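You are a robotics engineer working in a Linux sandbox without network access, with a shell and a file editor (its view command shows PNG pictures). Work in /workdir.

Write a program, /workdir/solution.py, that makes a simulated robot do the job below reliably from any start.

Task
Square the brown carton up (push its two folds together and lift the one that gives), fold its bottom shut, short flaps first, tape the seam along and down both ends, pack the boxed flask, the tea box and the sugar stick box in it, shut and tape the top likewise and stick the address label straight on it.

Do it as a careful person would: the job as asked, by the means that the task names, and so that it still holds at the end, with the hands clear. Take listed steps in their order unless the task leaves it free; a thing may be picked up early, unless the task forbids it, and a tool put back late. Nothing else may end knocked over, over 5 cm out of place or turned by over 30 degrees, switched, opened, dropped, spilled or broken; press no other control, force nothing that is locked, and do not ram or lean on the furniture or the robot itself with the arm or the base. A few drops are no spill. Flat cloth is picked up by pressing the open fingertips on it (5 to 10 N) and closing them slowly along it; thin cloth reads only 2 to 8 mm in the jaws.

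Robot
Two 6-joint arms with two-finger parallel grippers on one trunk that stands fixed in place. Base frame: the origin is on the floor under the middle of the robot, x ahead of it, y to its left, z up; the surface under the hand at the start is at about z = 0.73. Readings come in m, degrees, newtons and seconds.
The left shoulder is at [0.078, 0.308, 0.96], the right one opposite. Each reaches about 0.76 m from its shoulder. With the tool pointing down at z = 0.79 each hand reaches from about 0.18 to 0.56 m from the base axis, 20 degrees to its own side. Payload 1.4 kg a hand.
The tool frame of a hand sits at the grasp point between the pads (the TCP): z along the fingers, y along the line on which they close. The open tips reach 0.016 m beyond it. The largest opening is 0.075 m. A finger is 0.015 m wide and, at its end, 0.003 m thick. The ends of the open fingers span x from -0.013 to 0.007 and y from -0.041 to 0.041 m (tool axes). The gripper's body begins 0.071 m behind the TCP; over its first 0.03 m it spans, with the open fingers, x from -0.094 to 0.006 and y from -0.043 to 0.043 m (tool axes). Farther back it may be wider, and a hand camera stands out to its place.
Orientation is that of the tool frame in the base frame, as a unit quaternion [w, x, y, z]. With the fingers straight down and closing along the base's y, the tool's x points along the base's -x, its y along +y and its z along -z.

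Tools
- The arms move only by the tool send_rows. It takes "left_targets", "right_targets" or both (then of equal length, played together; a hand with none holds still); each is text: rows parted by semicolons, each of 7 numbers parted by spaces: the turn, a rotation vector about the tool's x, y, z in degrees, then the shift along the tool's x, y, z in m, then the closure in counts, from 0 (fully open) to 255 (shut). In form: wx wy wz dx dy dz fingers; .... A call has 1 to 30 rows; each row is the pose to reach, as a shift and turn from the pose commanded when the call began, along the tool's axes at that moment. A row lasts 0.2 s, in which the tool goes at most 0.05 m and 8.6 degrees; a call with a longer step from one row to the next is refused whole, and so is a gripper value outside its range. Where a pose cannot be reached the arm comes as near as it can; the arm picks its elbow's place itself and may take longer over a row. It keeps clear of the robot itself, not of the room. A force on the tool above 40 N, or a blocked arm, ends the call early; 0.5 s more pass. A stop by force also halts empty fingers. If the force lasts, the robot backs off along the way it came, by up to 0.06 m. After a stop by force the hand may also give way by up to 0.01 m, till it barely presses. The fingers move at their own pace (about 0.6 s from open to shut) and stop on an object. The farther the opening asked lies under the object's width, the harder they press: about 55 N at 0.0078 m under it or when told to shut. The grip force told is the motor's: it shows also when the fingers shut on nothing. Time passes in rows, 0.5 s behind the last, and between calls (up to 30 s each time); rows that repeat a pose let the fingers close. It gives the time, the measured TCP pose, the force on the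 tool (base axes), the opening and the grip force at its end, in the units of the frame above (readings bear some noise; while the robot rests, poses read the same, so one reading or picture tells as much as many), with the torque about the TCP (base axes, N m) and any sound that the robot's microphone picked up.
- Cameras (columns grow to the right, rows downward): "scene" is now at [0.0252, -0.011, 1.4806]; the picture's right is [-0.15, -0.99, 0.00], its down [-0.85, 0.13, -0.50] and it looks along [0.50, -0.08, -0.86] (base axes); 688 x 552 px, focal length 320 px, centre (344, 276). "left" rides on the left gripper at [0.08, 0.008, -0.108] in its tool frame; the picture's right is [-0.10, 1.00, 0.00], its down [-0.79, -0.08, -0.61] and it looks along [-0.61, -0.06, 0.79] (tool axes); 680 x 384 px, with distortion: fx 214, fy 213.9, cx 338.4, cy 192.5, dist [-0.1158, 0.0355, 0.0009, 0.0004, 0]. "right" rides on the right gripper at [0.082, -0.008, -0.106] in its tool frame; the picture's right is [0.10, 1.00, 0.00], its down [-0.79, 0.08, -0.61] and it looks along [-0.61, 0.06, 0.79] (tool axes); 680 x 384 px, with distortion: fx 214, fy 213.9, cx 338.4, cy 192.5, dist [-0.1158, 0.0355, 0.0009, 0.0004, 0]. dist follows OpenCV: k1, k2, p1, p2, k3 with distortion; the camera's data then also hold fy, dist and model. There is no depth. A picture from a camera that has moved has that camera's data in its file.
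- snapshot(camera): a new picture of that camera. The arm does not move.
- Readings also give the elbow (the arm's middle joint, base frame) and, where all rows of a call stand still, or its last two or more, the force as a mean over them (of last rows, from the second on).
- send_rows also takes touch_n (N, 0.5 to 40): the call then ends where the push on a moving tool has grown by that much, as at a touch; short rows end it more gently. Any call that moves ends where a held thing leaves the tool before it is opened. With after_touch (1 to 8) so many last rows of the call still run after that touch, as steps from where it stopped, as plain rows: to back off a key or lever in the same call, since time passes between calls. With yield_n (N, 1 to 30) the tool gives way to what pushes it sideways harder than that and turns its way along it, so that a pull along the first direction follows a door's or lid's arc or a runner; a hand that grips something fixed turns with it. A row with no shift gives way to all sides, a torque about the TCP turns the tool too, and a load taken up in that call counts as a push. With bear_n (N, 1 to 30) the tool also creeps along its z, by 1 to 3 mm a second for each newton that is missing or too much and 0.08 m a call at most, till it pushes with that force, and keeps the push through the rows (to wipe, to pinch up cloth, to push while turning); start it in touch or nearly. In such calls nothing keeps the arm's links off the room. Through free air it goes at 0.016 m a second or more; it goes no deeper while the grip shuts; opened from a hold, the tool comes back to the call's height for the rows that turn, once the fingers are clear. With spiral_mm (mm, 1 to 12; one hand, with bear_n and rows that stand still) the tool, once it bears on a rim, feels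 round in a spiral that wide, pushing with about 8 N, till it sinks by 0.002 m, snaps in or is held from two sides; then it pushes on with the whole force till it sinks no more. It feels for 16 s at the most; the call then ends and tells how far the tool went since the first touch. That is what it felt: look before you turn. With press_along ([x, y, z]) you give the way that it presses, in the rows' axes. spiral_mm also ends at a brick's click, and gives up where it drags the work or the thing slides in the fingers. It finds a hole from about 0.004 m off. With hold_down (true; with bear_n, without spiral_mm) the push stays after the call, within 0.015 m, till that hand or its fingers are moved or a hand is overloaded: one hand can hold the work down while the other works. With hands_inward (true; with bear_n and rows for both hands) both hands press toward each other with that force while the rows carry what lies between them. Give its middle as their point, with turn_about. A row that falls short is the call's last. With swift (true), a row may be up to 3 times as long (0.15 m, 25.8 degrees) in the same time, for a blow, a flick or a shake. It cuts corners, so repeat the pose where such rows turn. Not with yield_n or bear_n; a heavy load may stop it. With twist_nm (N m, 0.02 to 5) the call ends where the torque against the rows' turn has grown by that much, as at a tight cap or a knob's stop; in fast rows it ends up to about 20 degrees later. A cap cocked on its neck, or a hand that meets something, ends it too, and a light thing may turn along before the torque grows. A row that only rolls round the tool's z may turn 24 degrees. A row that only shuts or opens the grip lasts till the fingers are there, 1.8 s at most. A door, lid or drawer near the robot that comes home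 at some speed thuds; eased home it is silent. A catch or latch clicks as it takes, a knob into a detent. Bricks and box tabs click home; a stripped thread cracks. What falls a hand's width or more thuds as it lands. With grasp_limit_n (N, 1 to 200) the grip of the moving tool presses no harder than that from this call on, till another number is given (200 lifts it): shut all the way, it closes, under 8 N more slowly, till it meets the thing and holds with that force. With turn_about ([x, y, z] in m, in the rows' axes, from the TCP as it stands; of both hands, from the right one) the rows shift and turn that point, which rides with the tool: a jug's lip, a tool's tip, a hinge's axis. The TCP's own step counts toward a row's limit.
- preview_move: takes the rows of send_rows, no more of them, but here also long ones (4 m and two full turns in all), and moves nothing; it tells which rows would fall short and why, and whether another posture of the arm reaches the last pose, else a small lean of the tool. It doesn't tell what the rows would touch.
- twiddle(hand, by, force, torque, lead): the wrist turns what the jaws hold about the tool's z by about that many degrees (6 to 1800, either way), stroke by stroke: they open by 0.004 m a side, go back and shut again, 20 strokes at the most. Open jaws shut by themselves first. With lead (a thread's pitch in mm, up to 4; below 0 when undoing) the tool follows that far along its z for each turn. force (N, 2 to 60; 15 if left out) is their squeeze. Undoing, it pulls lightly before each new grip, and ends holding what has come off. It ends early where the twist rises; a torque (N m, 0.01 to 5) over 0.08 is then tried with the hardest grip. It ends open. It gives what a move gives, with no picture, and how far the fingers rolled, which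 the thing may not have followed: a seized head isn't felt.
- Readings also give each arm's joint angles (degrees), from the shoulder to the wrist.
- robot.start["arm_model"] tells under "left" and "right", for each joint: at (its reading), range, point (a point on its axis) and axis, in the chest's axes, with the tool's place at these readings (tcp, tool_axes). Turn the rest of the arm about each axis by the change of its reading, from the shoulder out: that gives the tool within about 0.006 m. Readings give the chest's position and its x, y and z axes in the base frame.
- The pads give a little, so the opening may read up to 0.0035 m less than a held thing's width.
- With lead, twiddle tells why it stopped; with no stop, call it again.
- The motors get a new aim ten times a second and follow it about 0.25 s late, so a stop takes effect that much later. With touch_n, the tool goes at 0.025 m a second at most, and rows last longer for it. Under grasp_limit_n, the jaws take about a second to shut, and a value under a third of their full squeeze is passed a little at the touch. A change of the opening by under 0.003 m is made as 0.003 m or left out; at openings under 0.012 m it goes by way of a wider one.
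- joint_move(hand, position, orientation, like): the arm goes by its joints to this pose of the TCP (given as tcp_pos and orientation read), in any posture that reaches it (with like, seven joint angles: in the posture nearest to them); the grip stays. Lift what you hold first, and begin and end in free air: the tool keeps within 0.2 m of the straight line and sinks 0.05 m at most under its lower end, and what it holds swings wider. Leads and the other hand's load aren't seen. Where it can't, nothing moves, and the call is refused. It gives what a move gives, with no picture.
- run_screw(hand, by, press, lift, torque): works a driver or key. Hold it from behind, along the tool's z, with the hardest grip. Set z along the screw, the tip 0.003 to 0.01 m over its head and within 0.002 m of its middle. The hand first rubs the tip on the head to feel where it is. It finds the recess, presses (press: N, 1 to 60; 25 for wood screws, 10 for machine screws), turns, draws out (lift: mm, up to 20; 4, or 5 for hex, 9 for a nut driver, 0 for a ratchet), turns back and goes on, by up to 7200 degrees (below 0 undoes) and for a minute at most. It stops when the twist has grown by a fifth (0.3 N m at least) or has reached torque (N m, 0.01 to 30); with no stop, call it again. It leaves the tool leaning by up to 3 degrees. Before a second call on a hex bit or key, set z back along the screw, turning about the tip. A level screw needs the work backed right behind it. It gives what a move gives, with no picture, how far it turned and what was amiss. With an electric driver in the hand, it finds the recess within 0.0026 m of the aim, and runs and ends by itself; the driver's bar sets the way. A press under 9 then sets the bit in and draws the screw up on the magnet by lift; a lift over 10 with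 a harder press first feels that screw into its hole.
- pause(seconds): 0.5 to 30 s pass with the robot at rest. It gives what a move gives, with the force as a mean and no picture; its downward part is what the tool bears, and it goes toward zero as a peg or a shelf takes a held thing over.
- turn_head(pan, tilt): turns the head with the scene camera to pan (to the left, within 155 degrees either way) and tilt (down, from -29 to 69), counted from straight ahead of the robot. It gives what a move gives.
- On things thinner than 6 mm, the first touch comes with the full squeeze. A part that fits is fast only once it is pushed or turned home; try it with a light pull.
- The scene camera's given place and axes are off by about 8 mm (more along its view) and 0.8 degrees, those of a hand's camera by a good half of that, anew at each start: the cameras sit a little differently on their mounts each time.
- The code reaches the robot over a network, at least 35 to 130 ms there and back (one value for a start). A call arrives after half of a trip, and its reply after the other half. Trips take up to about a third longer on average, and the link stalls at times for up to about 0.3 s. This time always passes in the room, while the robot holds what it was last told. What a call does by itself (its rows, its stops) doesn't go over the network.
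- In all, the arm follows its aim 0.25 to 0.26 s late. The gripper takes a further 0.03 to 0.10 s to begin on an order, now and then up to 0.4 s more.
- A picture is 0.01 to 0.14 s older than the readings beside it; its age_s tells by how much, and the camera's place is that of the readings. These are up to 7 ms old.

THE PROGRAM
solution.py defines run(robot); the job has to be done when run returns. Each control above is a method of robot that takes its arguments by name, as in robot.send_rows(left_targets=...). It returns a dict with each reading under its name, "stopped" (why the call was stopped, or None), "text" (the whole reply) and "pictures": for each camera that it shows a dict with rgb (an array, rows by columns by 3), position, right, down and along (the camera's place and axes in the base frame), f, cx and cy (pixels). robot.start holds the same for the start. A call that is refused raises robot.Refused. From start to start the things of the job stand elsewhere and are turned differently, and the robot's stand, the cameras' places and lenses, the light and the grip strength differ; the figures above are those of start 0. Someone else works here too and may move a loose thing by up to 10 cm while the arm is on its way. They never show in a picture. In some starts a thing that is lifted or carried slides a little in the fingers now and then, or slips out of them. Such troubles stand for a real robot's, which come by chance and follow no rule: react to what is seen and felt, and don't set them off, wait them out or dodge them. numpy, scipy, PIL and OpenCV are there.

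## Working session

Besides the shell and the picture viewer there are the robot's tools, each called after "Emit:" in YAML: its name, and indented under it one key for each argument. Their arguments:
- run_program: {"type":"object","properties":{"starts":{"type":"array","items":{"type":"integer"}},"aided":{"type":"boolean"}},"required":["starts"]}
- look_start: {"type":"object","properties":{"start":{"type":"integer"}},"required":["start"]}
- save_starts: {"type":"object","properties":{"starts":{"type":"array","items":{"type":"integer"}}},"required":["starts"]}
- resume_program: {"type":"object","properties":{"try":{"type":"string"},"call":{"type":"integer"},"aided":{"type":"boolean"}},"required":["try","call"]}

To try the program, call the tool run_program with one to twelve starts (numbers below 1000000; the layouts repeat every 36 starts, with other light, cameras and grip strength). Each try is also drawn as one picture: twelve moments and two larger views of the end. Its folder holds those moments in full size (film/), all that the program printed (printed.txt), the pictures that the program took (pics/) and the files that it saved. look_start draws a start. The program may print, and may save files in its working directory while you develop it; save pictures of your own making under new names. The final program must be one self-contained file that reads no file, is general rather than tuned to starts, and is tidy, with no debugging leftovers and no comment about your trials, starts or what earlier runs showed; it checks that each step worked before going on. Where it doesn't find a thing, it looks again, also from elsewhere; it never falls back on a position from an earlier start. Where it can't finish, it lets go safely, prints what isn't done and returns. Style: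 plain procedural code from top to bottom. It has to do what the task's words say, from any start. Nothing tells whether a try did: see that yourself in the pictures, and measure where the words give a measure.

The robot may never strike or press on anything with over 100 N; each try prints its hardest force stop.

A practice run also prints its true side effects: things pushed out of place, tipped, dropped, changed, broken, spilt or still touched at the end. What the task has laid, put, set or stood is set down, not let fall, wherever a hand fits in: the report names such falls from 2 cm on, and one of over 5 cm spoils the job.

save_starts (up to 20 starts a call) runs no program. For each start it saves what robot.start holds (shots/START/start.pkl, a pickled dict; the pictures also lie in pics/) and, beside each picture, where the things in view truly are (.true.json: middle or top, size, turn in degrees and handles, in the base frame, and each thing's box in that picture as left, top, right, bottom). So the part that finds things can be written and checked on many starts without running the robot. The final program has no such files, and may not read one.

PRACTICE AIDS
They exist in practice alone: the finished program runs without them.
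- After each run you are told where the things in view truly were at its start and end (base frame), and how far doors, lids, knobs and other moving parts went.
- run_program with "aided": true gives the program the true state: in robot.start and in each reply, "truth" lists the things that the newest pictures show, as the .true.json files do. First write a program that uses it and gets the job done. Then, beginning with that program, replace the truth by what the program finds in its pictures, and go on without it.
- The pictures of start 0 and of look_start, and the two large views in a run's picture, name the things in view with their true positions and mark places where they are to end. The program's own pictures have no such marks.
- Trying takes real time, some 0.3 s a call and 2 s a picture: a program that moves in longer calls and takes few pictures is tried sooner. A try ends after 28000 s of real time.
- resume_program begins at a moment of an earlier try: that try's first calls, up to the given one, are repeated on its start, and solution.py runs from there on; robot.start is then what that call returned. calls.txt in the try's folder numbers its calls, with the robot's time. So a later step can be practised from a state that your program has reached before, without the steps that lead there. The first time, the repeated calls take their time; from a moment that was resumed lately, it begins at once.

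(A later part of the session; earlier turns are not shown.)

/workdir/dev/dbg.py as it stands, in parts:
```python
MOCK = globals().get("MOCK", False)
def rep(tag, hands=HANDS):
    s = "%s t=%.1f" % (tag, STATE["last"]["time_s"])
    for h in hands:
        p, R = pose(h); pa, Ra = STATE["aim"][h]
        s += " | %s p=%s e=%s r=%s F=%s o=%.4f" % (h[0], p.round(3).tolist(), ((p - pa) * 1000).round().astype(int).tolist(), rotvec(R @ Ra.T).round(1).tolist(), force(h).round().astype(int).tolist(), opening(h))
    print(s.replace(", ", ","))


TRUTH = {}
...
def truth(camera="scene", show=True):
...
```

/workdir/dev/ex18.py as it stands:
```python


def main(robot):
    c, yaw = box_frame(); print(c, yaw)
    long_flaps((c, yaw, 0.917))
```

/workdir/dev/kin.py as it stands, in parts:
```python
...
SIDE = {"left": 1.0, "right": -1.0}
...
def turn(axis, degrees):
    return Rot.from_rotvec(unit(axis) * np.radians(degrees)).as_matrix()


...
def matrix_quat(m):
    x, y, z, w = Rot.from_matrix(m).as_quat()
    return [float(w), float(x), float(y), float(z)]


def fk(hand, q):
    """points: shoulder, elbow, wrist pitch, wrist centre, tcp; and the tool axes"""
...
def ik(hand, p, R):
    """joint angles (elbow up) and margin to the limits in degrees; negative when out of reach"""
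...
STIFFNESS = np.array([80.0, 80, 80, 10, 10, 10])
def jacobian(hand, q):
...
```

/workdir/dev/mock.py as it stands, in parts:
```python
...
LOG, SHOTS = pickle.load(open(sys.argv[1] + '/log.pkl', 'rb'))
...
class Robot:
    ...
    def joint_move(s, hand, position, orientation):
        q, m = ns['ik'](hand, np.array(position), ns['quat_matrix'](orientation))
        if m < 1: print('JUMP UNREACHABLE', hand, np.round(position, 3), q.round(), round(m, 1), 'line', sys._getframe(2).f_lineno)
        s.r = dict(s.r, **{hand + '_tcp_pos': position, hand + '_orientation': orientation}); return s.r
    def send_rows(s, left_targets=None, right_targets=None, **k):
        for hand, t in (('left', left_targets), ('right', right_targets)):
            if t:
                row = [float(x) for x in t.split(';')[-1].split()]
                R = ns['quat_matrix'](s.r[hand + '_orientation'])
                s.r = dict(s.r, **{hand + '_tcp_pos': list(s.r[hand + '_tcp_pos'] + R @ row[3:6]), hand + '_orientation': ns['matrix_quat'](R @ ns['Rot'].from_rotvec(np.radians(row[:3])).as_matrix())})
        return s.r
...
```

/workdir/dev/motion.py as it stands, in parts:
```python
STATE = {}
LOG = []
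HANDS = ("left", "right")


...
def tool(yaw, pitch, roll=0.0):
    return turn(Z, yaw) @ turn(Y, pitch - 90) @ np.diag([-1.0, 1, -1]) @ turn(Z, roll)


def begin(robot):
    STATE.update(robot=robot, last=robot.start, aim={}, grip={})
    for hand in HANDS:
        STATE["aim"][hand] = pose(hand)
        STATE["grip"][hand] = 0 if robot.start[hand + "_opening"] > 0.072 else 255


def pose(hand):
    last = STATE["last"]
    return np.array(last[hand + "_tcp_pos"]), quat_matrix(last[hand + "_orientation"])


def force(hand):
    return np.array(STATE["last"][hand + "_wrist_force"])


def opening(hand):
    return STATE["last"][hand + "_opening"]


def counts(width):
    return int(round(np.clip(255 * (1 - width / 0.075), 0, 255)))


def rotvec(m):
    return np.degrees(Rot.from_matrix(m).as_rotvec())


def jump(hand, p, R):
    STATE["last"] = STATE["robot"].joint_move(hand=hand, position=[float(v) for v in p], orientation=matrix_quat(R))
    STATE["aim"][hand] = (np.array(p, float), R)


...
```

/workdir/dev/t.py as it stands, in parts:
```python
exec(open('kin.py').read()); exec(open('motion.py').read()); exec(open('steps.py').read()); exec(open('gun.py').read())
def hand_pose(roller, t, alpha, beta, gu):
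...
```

Emit:
resume_program:
  try: "039_start22"
  call: 102
  aided: true

```text
start 22: the program ran to its end; ended at 171 s after 30 calls; force stops 0; side effects: wp carton back bottom is still touched; wp carton front bottom is still touched; picture: runs/047_start22/film.png
truly, at the start (base frame, m): brown carton middle [0.445, -0.163, 0.732], turned -85.0 degrees; boxed flask middle [0.38, 0.192, 0.757], turned -95.0 degrees; brown carton inside top [0.401, -0.167, 0.818], turned -85.0 degrees; tea box middle [0.498, 0.166, 0.751], turned -114.0 degrees; sugar stick box middle [0.627, 0.003, 0.747], turned 144.0 degrees; address label middle [0.614, 0.207, 0.805], turned -104.0 degrees; brown carton left bottom flap middle [0.353, -0.136, 0.739], turned to 0.0 degrees (shut 90.0, open 0.0); brown carton front bottom flap middle [0.352, -0.171, 0.732], turned to 0.0 degrees (shut 90.0, open 0.0); brown carton left wall middle [0.442, -0.128, 0.739], turned to 2.0 degrees (shut 90.0, open 0.0); brown carton back bottom flap middle [0.366, -0.34, 0.742], turned to 0.0 degrees (shut 90.0, open 0.0); brown carton left top flap middle [0.532, -0.12, 0.739], turned to 0.0 degrees (shut 90.0, open 0.0); brown carton back wall middle [0.459, -0.332, 0.742], turned to 178.0 degrees (shut 90.0, open 0.0); brown carton front top flap middle [0.539, -0.155, 0.732], turned to 0.0 degrees (shut 90.0, open 0.0); brown carton back top flap middle [0.553, -0.324, 0.742], turned to 0.0 degrees (shut 90.0, open 0.0)
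truly, at the end (base frame, m): brown carton middle [0.395, -0.1, 0.867], turned -83.0 degrees; boxed flask middle [0.392, 0.387, 0.757], turned 174.0 degrees; brown carton inside top [0.481, -0.091, 0.912], turned -83.0 degrees; tea box middle [0.491, 0.168, 0.751], turned -120.0 degrees; sugar stick box middle [0.491, 0.302, 0.747], turned 177.0 degrees; address label middle [0.608, 0.232, 0.805], turned -118.0 degrees; brown carton front bottom flap middle [0.419, -0.099, 0.954], turned to 33.4 degrees (shut 90.0, open 0.0); brown carton left bottom flap middle [0.472, -0.013, 0.918], turned to 86.2 degrees (shut 90.0, open 0.0); brown carton back bottom flap middle [0.54, -0.085, 0.951], turned to 40.3 degrees (shut 90.0, open 0.0); brown carton left wall middle [0.467, 0.03, 0.869], turned to 89.5 degrees (shut 90.0, open 0.0); brown carton right bottom flap middle [0.491, -0.169, 0.916], turned to 86.9 degrees (shut 90.0, open 0.0); brown carton back wall middle [0.568, -0.081, 0.868], turned to 90.5 degrees (shut 90.0, open 0.0); brown carton front top flap middle [0.39, -0.1, 0.774], turned to -7.4 degrees (shut 90.0, open 0.0); brown carton right wall middle [0.496, -0.212, 0.866], turned to 89.5 degrees (shut 90.0, open 0.0); brown carton left top flap middle [0.468, 0.032, 0.779], turned to 0.0 degrees (shut 90.0, open 0.0); brown carton right top flap middle [0.496, -0.21, 0.776], turned to -0.0 degrees (shut 90.0, open 0.0)
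truly, parts that move: brown carton left bottom flap turns from 90 (shut) to 0 (open) degrees: 0 at the start, 0 to 108.9 on the way, 86.2 at the end; brown carton front bottom flap turns from 90 (shut) to 0 (open) degrees: 0 at the start, -5.2 to 33.4 on the way, 33.4 at the end; brown carton left wall turns from 90 (shut) to 0 (open) degrees: 2 at the start, 2 to 89.6 on the way, 89.5 at the end; brown carton back bottom flap turns from 90 (shut) to 0 (open) degrees: 0 at the start, -1.4 to 55.5 on the way, 40.3 at the end; brown carton left top flap turns from 90 (shut) to 0 (open) degrees: 0 at the start, 0 to 0 on the way, 0 at the end; brown carton back wall turns from 90 (shut) to 0 (open) degrees: 178 at the start, 90.4 to 178 on the way, 90.5 at the end; brown carton front top flap turns from 90 (shut) to 0 (open) degrees: 0 at the start, -7.4 to 1.2 on the way, -7.4 at the end; brown carton back top flap turns from 90 (shut) to 0 (open) degrees: 0 at the start, 0 to 2.5 on the way, 2.5 at the end
[ 0.4355 -0.1135  0.866 ] 1.0
held t=145.6 | r p=[0.395,-0.058,0.916] e=[6,8,18] r=[2.9,-2.6,0.5] F=[0,-1,4] o=0.0000
   T: kb=-1 kt=1 fb=-1 ft=1 lb=107 lw=87 rb=101 ([0.348, -0.112, 0.866], -89.0, 90)
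pinched t=148.3 | l p=[0.508,-0.019,0.986] e=[-3,-2,1] r=[-0.4,1.4,0.2] F=[3,-2,2] o=0.0028
   T: kb=16 kt=1 fb=-2 lb=107 lw=89 rb=102 ([0.354, -0.111, 0.866], -92.0, 89)
35 t=150.5 | l p=[0.484,-0.019,0.971] e=[3,-8,13] r=[-3.4,-0.2,-0.2] F=[2,0,3] o=0.0028
   T: kb=37 kt=1 fb=-1 lb=108 lw=89 rb=102 ([0.352, -0.111, 0.866], -92.0, 89)
55 t=152.4 | l p=[0.465,-0.019,0.956] e=[5,-7,17] r=[-4.4,-0.0,0.3] F=[2,0,4] o=0.0028 | r p=[0.394,-0.06,0.914] e=[5,6,16] r=[2.6,-1.9,0.2] F=[0,0,3] o=0.0000
   T: kb=55 kt=1 fb=-5 lb=108 lw=88 rb=103 ([0.35, -0.111, 0.866], -91.0, 88)
   T: kb=55 kt=1 fb=-5 lb=86 lw=88 rb=88 ([0.35, -0.111, 0.866], -91.0, 88)
12 -0.000 t=163.9 | l p=[0.481,-0.018,0.969] e=[37,-1,33] r=[-3.2,-8.7,3.7] F=[6,0,1] o=0.0028 | r p=[0.355,-0.099,0.999] e=[-16,4,-10] r=[-0.5,3.1,2.5] F=[-8,0,2] o=0.0000
   T: kb=37 kt=1 fb=16 lb=84 lw=88 rb=87 ([0.352, -0.112, 0.868], -90.0, 90)
26 -0.004 t=165.1 | l p=[0.486,-0.014,0.969] e=[35,2,30] r=[-2.8,-8.1,4.0] F=[1,2,0] o=0.0028 | r p=[0.361,-0.102,0.982] e=[-16,5,-9] r=[-0.1,3.4,2.6] F=[-8,-2,0] o=0.0000
   T: kb=37 kt=1 fb=19 lb=85 lw=89 rb=87 ([0.358, -0.111, 0.867], -89.0, 90)
42 0.001 t=166.4 | l p=[0.497,-0.006,0.97] e=[35,8,25] r=[-1.9,-7.0,5.1] F=[3,2,0] o=0.0028 | r p=[0.366,-0.112,0.952] e=[-26,-3,-17] r=[-1.3,6.3,2.2] F=[-8,0,3] o=0.0000
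   T: kb=39 kt=2 fb=12 lb=85 lw=89 rb=87 ([0.375, -0.106, 0.868], -87.0, 90)
58 0.013 t=167.7 | l p=[0.505,0.002,0.971] e=[35,13,22] r=[-1.2,-6.3,6.1] F=[9,-1,0] o=0.0031 | r p=[0.378,-0.112,0.94] e=[-29,-1,-5] r=[-0.7,5.0,1.9] F=[-8,-1,2] o=0.0000
   T: kb=40 fb=16 ft=-1 lb=85 lw=89 rb=87 ([0.389, -0.102, 0.869], -84.0, 90)
74 0.021 t=169.0 | l p=[0.509,0.006,0.97] e=[33,15,18] r=[-1.1,-5.6,6.2] F=[4,2,-1] o=0.0031 | r p=[0.387,-0.11,0.94] e=[-27,2,18] r=[0.4,2.9,2.2] F=[-13,-2,11] o=0.0000
   T: kb=40 fb=24 ft=-6 lb=85 lw=89 rb=87 ([0.394, -0.101, 0.868], -83.0, 90)
90 0.025 t=170.7 | l p=[0.509,0.007,0.969] e=[33,17,17] r=[-0.9,-5.5,6.5] F=[5,4,0] o=0.0031 | r p=[0.388,-0.108,0.936] e=[-11,11,47] r=[3.6,-1.5,1.7] F=[-6,-1,20] o=0.0000
   T: kb=40 fb=33 ft=-7 lb=86 lw=89 rb=86 ([0.395, -0.1, 0.867], -83.0, 90)
```

```bash
cd /workdir/dev
cat >> kin.py <<'E'


def sagged(hand, p, R, wrench, trim):
    """The pose to command so that the soft arm stands at (p, R) while it exerts `wrench` at the TCP."""
    if not wrench.any() and not trim.any():
        return p, R
    q = ik(hand, p, R)[0]
    points, axes = fk(hand, q + trim + np.degrees(jacobian(hand, q).T @ wrench / STIFFNESS))
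    return points[-1], axes
E
python - <<'E'
s=open('motion.py').read()
a=s.index("def begin"); b=s.index("def pose")
s=s[:a]+'''def begin(robot):
    STATE.update(robot=robot, last=robot.start, aim={}, way={}, trim={})
    for hand in HANDS:
        STATE["aim"][hand] = pose(hand)
        STATE["way"][hand] = way(*pose(hand), opening(hand) if opening(hand) > 0.004 else 0)
        STATE["trim"][hand] = np.zeros(6)


def way(p, R, width=None, push=(0, 0, 0), at=None, twist=(0, 0, 0)):
    """A pose of the TCP, the opening, and what the hand exerts there: `push` at the point `at`, and `twist`."""
    p, push = np.array(p, float), np.array(push, float)
    return p, R, width, np.r_[push, twist + np.cross(np.zeros(3) if at is None else at - p, push)]


'''+s[b:]
a=s.index("def jump")
s=s[:a]+'''def jump(hand, p, R, *rest):
    STATE["last"] = STATE["robot"].joint_move(hand=hand, position=[float(v) for v in p], orientation=matrix_quat(R))
    STATE["aim"][hand] = (np.array(p, float), R)
    STATE["way"][hand] = way(p, R, STATE["way"][hand][2])
    STATE["trim"][hand] = np.zeros(6)


def trim(hand, gain=1.0):
    """Aim further by what the joints lag behind the wanted pose."""
    lag = ik(hand, *STATE["way"][hand][:2])[0] - ik(hand, *pose(hand))[0]
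    STATE["trim"][hand] = np.clip(STATE["trim"][hand] + gain * lag, -TRIM, TRIM)


def untrim(*hands):
    for hand in hands:
        STATE["trim"][hand] = np.zeros(6)


def follow(paths, speed=0.2, spin=40.0, **options):
    """paths: for each hand a list of ways; the lists are played together."""
    rows = {hand: [] for hand in paths}
    now = {hand: STATE["way"][hand] for hand in paths}
    aim = {hand: STATE["aim"][hand] for hand in paths}
    for k in range(max(len(path) for path in paths.values())):
        goal, n = {}, 1
        for hand, path in paths.items():
            p, R, width, wrench = path[min(k, len(path) - 1)]
            goal[hand] = (p, R, now[hand][2] if width is None else width, wrench)
            end = sagged(hand, p, R, wrench, STATE["trim"][hand])
            far = np.linalg.norm(end[0] - aim[hand][0]) / (0.2 * speed)
            wide = np.linalg.norm(rotvec(aim[hand][1].T @ end[1])) / (0.2 * spin)
            n = max(n, int(np.ceil(max(far, wide) - 1e-6)))
        for hand in paths:
            (p0, R0), (p, R, width, wrench) = aim[hand], goal[hand]
            p1, R1 = aim[hand] = sagged(hand, p, R, wrench, STATE["trim"][hand])
            w = Rot.from_matrix(R0.T @ R1).as_rotvec()
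            for i in range(1, n + 1):
                rows[hand].append((p0 + (p1 - p0) * i / n, R0 @ Rot.from_rotvec(w * i / n).as_matrix(), counts(width)))
        now = goal
    total = len(rows[next(iter(rows))])
    for hand in rows:
        worst = min((ik(hand, p, R)[1], i) for i, (p, R, _) in enumerate(rows[hand]))
        if worst[0] < 0:
            print("REACH", hand, worst, total, rows[hand][worst[1]][0], ik(hand, *rows[hand][worst[1]][:2])[0])
    size = int(np.ceil(total / np.ceil(total / 30)))
    for first in range(0, total, size):
        texts = {}
        for hand in rows:
            p0, R0 = STATE["aim"][hand]
            texts[hand + "_targets"] = "; ".join(
                "%.3f %.3f %.3f %.5f %.5f %.5f %d" % (*rotvec(R0.T @ R), *(R0.T @ (p - p0)), grip)
                for p, R, grip in rows[hand][first:first + size])
        reply = STATE["last"] = STATE["robot"].send_rows(**texts, **options)
        for hand in rows:
            STATE["aim"][hand] = pose(hand) if reply["stopped"] else rows[hand][first:first + size][-1][:2]
            STATE["way"][hand] = way(*pose(hand), now[hand][2]) if reply["stopped"] else now[hand]
        LOG.append(({k: v for k, v in reply.items() if k not in ("pictures", "truth", "text")}, dict(STATE["aim"])))
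        if reply["stopped"]:
            print("STOP", reply["stopped"])
            return reply["stopped"]
    return None


def move(hand, *path, **options):
    return follow({hand: list(path)}, **options)


def set_grip(hand, width, **options):
    p, R, _, wrench = STATE["way"][hand]
    return move(hand, (p, R, width, wrench), **options)
'''
s=s.replace('HANDS = ("left", "right")','HANDS = ("left", "right")\nTRIM = np.array([4.0, 4, 4, 10, 10, 6])')
open('motion2.py','w').write(s)
s=open('dbg.py').read()
s=s.replace('pa, Ra = STATE["aim"][h]','pa, Ra = STATE["way"][h][:2]')
open('dbg2.py','w').write(s)
E
cat > build2.sh <<'E'
#!/bin/bash
cd /workdir/dev; cat kin.py motion2.py dbg2.py base.py "$@" > ../solution.py; python -m py_compile ../solution.py
E
chmod +x build2.sh
cat > base.py <<'E'


def heading(degrees):
    return np.array([np.cos(np.radians(degrees)), np.sin(np.radians(degrees)), 0.0])


def cos(degrees):
    return np.cos(np.radians(degrees))


def sin(degrees):
    return np.sin(np.radians(degrees))


def box_frame():
    """standing carton from the truth: middle, yaw of the long walls' normal"""
    truth(show=False); truth(show=False)
    c = TRUTH["brown carton"]
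    return np.array(c["centre"]) + 0.087 * heading(c["yaw"] + 90), c["yaw"] + 90


def at_box(hand, box, s, n, h, toe, lean, spin=0, width=0.0, finger=0, push=(0, 0, 0), x=0.003, twist=0.0):
    """fingertip at s toward the hand's own end, n toward the far wall, h over the rim; finger: +1 or -1 on the tool's y"""
    c, yaw, rim = box
    side = SIDE[hand]
    axes = np.column_stack([side * heading(yaw + 90), heading(yaw), Z])
    R = turn(heading(yaw + 90), -lean) @ turn(heading(yaw), -side * toe) @ tool(yaw + spin, 90)
    tip = np.array([*c[:2], rim]) + axes @ [s, n, h]
    spot = np.array([x, finger * (width / 2 + 0.002), 0.016])
    return way(tip - R @ spot, R, width, axes @ push, tip, -twist * heading(yaw + 90))
E
cat > flaps.py <<'E'


def long_flaps(box):
    L = lambda *a, **k: at_box("left", box, *a, **k)
    R = lambda *a, **k: at_box("right", box, *a, **k)
    jump("left", *L(0.11, 0.09, 0.11, 50, 28, -90))
    jump("right", *R(-0.058, -0.02, 0.12, 38, 15, -90, x=-0.013))
    move("right", R(-0.058, -0.03, 0.07, 38, 6, -90, x=-0.013), R(-0.058, -0.036, 0.04, 38, 3, -90, x=-0.013), speed=0.06, grasp_limit_n=200)
    move("right", R(-0.058, -0.036, -0.016, 38, 3, -90, push=(0, 0, -5), x=-0.013), speed=0.05)
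    def rolled(phi, down=3, twist=0.45, back=0):
        return L(0.085, 0.085 - 0.055 * sin(phi) + 0.002 * cos(phi), 0.055 * cos(phi) + 0.002 * sin(phi), 50, phi, -90, push=(0, -back, -down), twist=twist)
    move("left", L(0.1, 0.085, 0.1, 50, 25, -90, 0.06), L(0.085, 0.085, 0.055, 50, 15, -90, 0.06), speed=0.06)
    move("left", L(0.085, 0.08, 0.055, 50, 15, -90), grasp_limit_n=45)
    move("left", rolled(20), rolled(35), rolled(45), rolled(55), speed=0.05, spin=20); truth()
    move("right", R(-0.04, -0.036, 0.06, 38, 6, -90, x=-0.013), R(0.03, -0.025, 0.12, 38, 15, -90, x=-0.013), speed=0.08)
    def near(phi, f=6.5, out=0.004):
        return R(-0.02, -0.085 + 0.066 * sin(phi) - out * cos(phi), 0.066 * cos(phi) + out * sin(phi), 15, np.interp(phi, [0, 10, 65, 90], [72, 70, 22, 15]), push=(0, f * cos(phi), -f * sin(phi)), x=-0.003)
    move("left", rolled(33, 3, 0.15), speed=0.05, spin=20)
    move("right", R(0.1, -0.12, 0.14, 20, 35, -45), R(0.03, -0.13, 0.12, 15, 65), near(0, 0, 0.035), near(0, 0), speed=0.15)
    for phi, back in ((10, 5), (20, 4.8), (32, 4), (45, 2.7), (58, 1.3), (72, 0), (84, 0)):
        follow({"right": [near(phi)], "left": [rolled(33, 3, 0.15, back)]}, speed=0.06); rep("%d" % phi); truth()
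        trim("left", 0.7); trim("right", 0.7)
    untrim("left")
    follow({"right": [near(90, 12)], "left": [rolled(33, 3, 0.15)]}, speed=0.06); rep("90"); truth()
    if TRUTH["front bottom flap"]["now"] < 75 and not MOCK:
        return
    move("left", rolled(50, 1), rolled(68, 1), speed=0.05, spin=20); rep("68", ["left"]); truth()
    def far(phi, lean, width, f=7):
        return L(0.085, 0.085 - 0.06 * sin(phi) + 0.004 * cos(phi), 0.06 * cos(phi) + 0.004 * sin(phi), 50, lean, -90, width, 1, (0, -f * cos(phi), -f * sin(phi)))
    move("left", far(66, 62, 0.02, 5), speed=0.05); rep("open", ["left"]); truth()
    move("left", far(60, 45, 0.035), far(60, 20, 0.06), speed=0.05, spin=30); rep("back", ["left"]); truth()
    move("left", far(72, 10, 0.075), L(0.085, 0, 0.004, 50, 0, -90, 0.075, 0, (0, 0, -18)), speed=0.05); rep("90", ["left"]); truth()
    untrim("right")
    move("right", R(0.05, -0.06, 0.12, 12, 30), speed=0.08); rep("free"); truth()
E
./build2.sh flaps.py ex18.py; python mock.py ../runs/039_start22
```

```text
dry run ok
```

```bash
cd /workdir; ls dev; cat dev/build2.sh
```

```text
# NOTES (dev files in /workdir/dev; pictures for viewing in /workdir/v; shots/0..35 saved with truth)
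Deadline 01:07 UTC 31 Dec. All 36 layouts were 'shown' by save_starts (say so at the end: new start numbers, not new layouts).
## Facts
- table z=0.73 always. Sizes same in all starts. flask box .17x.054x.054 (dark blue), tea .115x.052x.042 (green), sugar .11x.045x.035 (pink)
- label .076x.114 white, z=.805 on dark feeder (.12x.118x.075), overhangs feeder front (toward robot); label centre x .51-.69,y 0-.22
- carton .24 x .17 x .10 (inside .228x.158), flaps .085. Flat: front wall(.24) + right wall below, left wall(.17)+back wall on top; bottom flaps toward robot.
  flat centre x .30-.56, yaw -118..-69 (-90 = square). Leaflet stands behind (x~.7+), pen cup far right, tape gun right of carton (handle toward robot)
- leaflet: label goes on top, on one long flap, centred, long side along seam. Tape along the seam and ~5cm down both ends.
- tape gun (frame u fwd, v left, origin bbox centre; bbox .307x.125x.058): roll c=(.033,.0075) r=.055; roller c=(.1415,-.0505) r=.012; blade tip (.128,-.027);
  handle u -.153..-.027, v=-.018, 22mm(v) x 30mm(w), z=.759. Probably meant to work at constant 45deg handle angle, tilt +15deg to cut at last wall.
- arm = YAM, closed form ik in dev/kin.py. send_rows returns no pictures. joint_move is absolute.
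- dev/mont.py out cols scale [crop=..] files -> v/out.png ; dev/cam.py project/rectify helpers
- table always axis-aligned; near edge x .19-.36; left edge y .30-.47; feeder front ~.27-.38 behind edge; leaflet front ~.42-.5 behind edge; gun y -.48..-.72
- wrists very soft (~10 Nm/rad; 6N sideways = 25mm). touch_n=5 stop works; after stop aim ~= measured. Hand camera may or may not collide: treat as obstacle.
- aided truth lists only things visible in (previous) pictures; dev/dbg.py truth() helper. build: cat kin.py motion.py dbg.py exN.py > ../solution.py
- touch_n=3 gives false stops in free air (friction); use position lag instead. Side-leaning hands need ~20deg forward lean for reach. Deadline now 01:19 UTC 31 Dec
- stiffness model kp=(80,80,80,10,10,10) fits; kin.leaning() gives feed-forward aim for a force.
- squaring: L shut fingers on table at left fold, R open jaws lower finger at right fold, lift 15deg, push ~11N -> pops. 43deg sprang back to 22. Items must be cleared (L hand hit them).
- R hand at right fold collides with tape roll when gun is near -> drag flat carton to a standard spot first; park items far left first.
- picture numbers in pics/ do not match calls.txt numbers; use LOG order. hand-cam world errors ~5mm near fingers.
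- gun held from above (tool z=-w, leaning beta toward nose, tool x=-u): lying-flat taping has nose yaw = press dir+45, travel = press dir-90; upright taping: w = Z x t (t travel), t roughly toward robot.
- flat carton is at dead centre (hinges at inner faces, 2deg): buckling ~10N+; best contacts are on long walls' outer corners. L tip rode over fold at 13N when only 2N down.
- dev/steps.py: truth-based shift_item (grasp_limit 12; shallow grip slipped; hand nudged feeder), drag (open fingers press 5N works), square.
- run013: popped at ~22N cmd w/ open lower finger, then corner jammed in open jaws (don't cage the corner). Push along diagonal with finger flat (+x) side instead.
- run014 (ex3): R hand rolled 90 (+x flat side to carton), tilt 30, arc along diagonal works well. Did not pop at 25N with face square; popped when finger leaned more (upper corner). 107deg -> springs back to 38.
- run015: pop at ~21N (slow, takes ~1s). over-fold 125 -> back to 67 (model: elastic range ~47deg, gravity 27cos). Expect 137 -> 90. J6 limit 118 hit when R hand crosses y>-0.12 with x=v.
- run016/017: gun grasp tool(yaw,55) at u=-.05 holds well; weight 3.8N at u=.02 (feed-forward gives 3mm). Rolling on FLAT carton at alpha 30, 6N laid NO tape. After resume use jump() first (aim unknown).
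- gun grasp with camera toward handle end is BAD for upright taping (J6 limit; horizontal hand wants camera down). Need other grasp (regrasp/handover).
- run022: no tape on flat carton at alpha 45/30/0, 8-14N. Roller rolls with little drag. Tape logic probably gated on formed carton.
pitch range by z (rows) and radial distance of TCP from J1 (cols)
           0.20      0.25      0.30      0.35      0.40      0.45      0.50      0.55      0.60      0.65      0.70
0.75    60..150   46..140   34..130   30..120   24..110   18.. 98   12.. 86    6.. 74    0.. 62  -10.. 50  -22.. 36
0.80    54..146   44..136   30..126   22..116   18..108   14.. 98   10.. 86    4.. 74   -2.. 62  -12.. 50  -30.. 36
0.85    44..138   38..128   28..120   16..112   12..102    8.. 94    4.. 82    0.. 70   -6.. 60  -14.. 48  -36.. 34
0.90    30..128   28..120   20..112    8..104    6.. 98    2.. 88    0.. 78   -6.. 68  -10.. 56  -18.. 44  -30.. 32
0.95    22..112   16..108   12..102    0.. 96   -2.. 90   -4.. 84   -6.. 74  -10.. 62  -14.. 52  -22.. 40  -32.. 28
1.00    14.. 96    4.. 96    2.. 92  -10.. 88  -10.. 82  -10.. 76  -12.. 68  -16.. 56  -20.. 46  -26.. 36  -38.. 24
1.05     8.. 82   -8.. 82  -10.. 82  -18.. 78  -16.. 74  -18.. 68  -18.. 60  -22.. 50  -26.. 40  -32.. 30  -44.. 18
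1.10    -2.. 68  -20.. 70  -22.. 70  -26.. 68  -24.. 66  -24.. 60  -26.. 52  -28.. 42  -32.. 34  -38.. 24  -56.. 12
1.15   -14.. 56  -32.. 60  -36.. 60  -34.. 58  -32.. 56  -30.. 50  -32.. 42  -34.. 34  -38.. 26  -44.. 16  -56..  4
base.py
build.sh
build2.sh
cam.py
dbg.py
dbg2.py
ex1.py
ex10.py
ex11.py
ex12.py
ex13.py
ex14.py
ex15.py
ex16.py
ex17.py
ex18.py
ex2.py
ex3.py
ex4.py
ex5.py
ex6.py
ex7.py
ex8.py
ex9.py
flaps.py
gun.py
kin.py
mock.py
mont.py
motion.py
motion2.py
steps.py
steps2.py
steps3.py
steps4.py
steps5.py
steps6.py
t.py
#!/bin/bash
cd /workdir/dev; cat kin.py motion2.py dbg2.py base.py "$@" > ../solution.py; python -m py_compile ../solution.py
```

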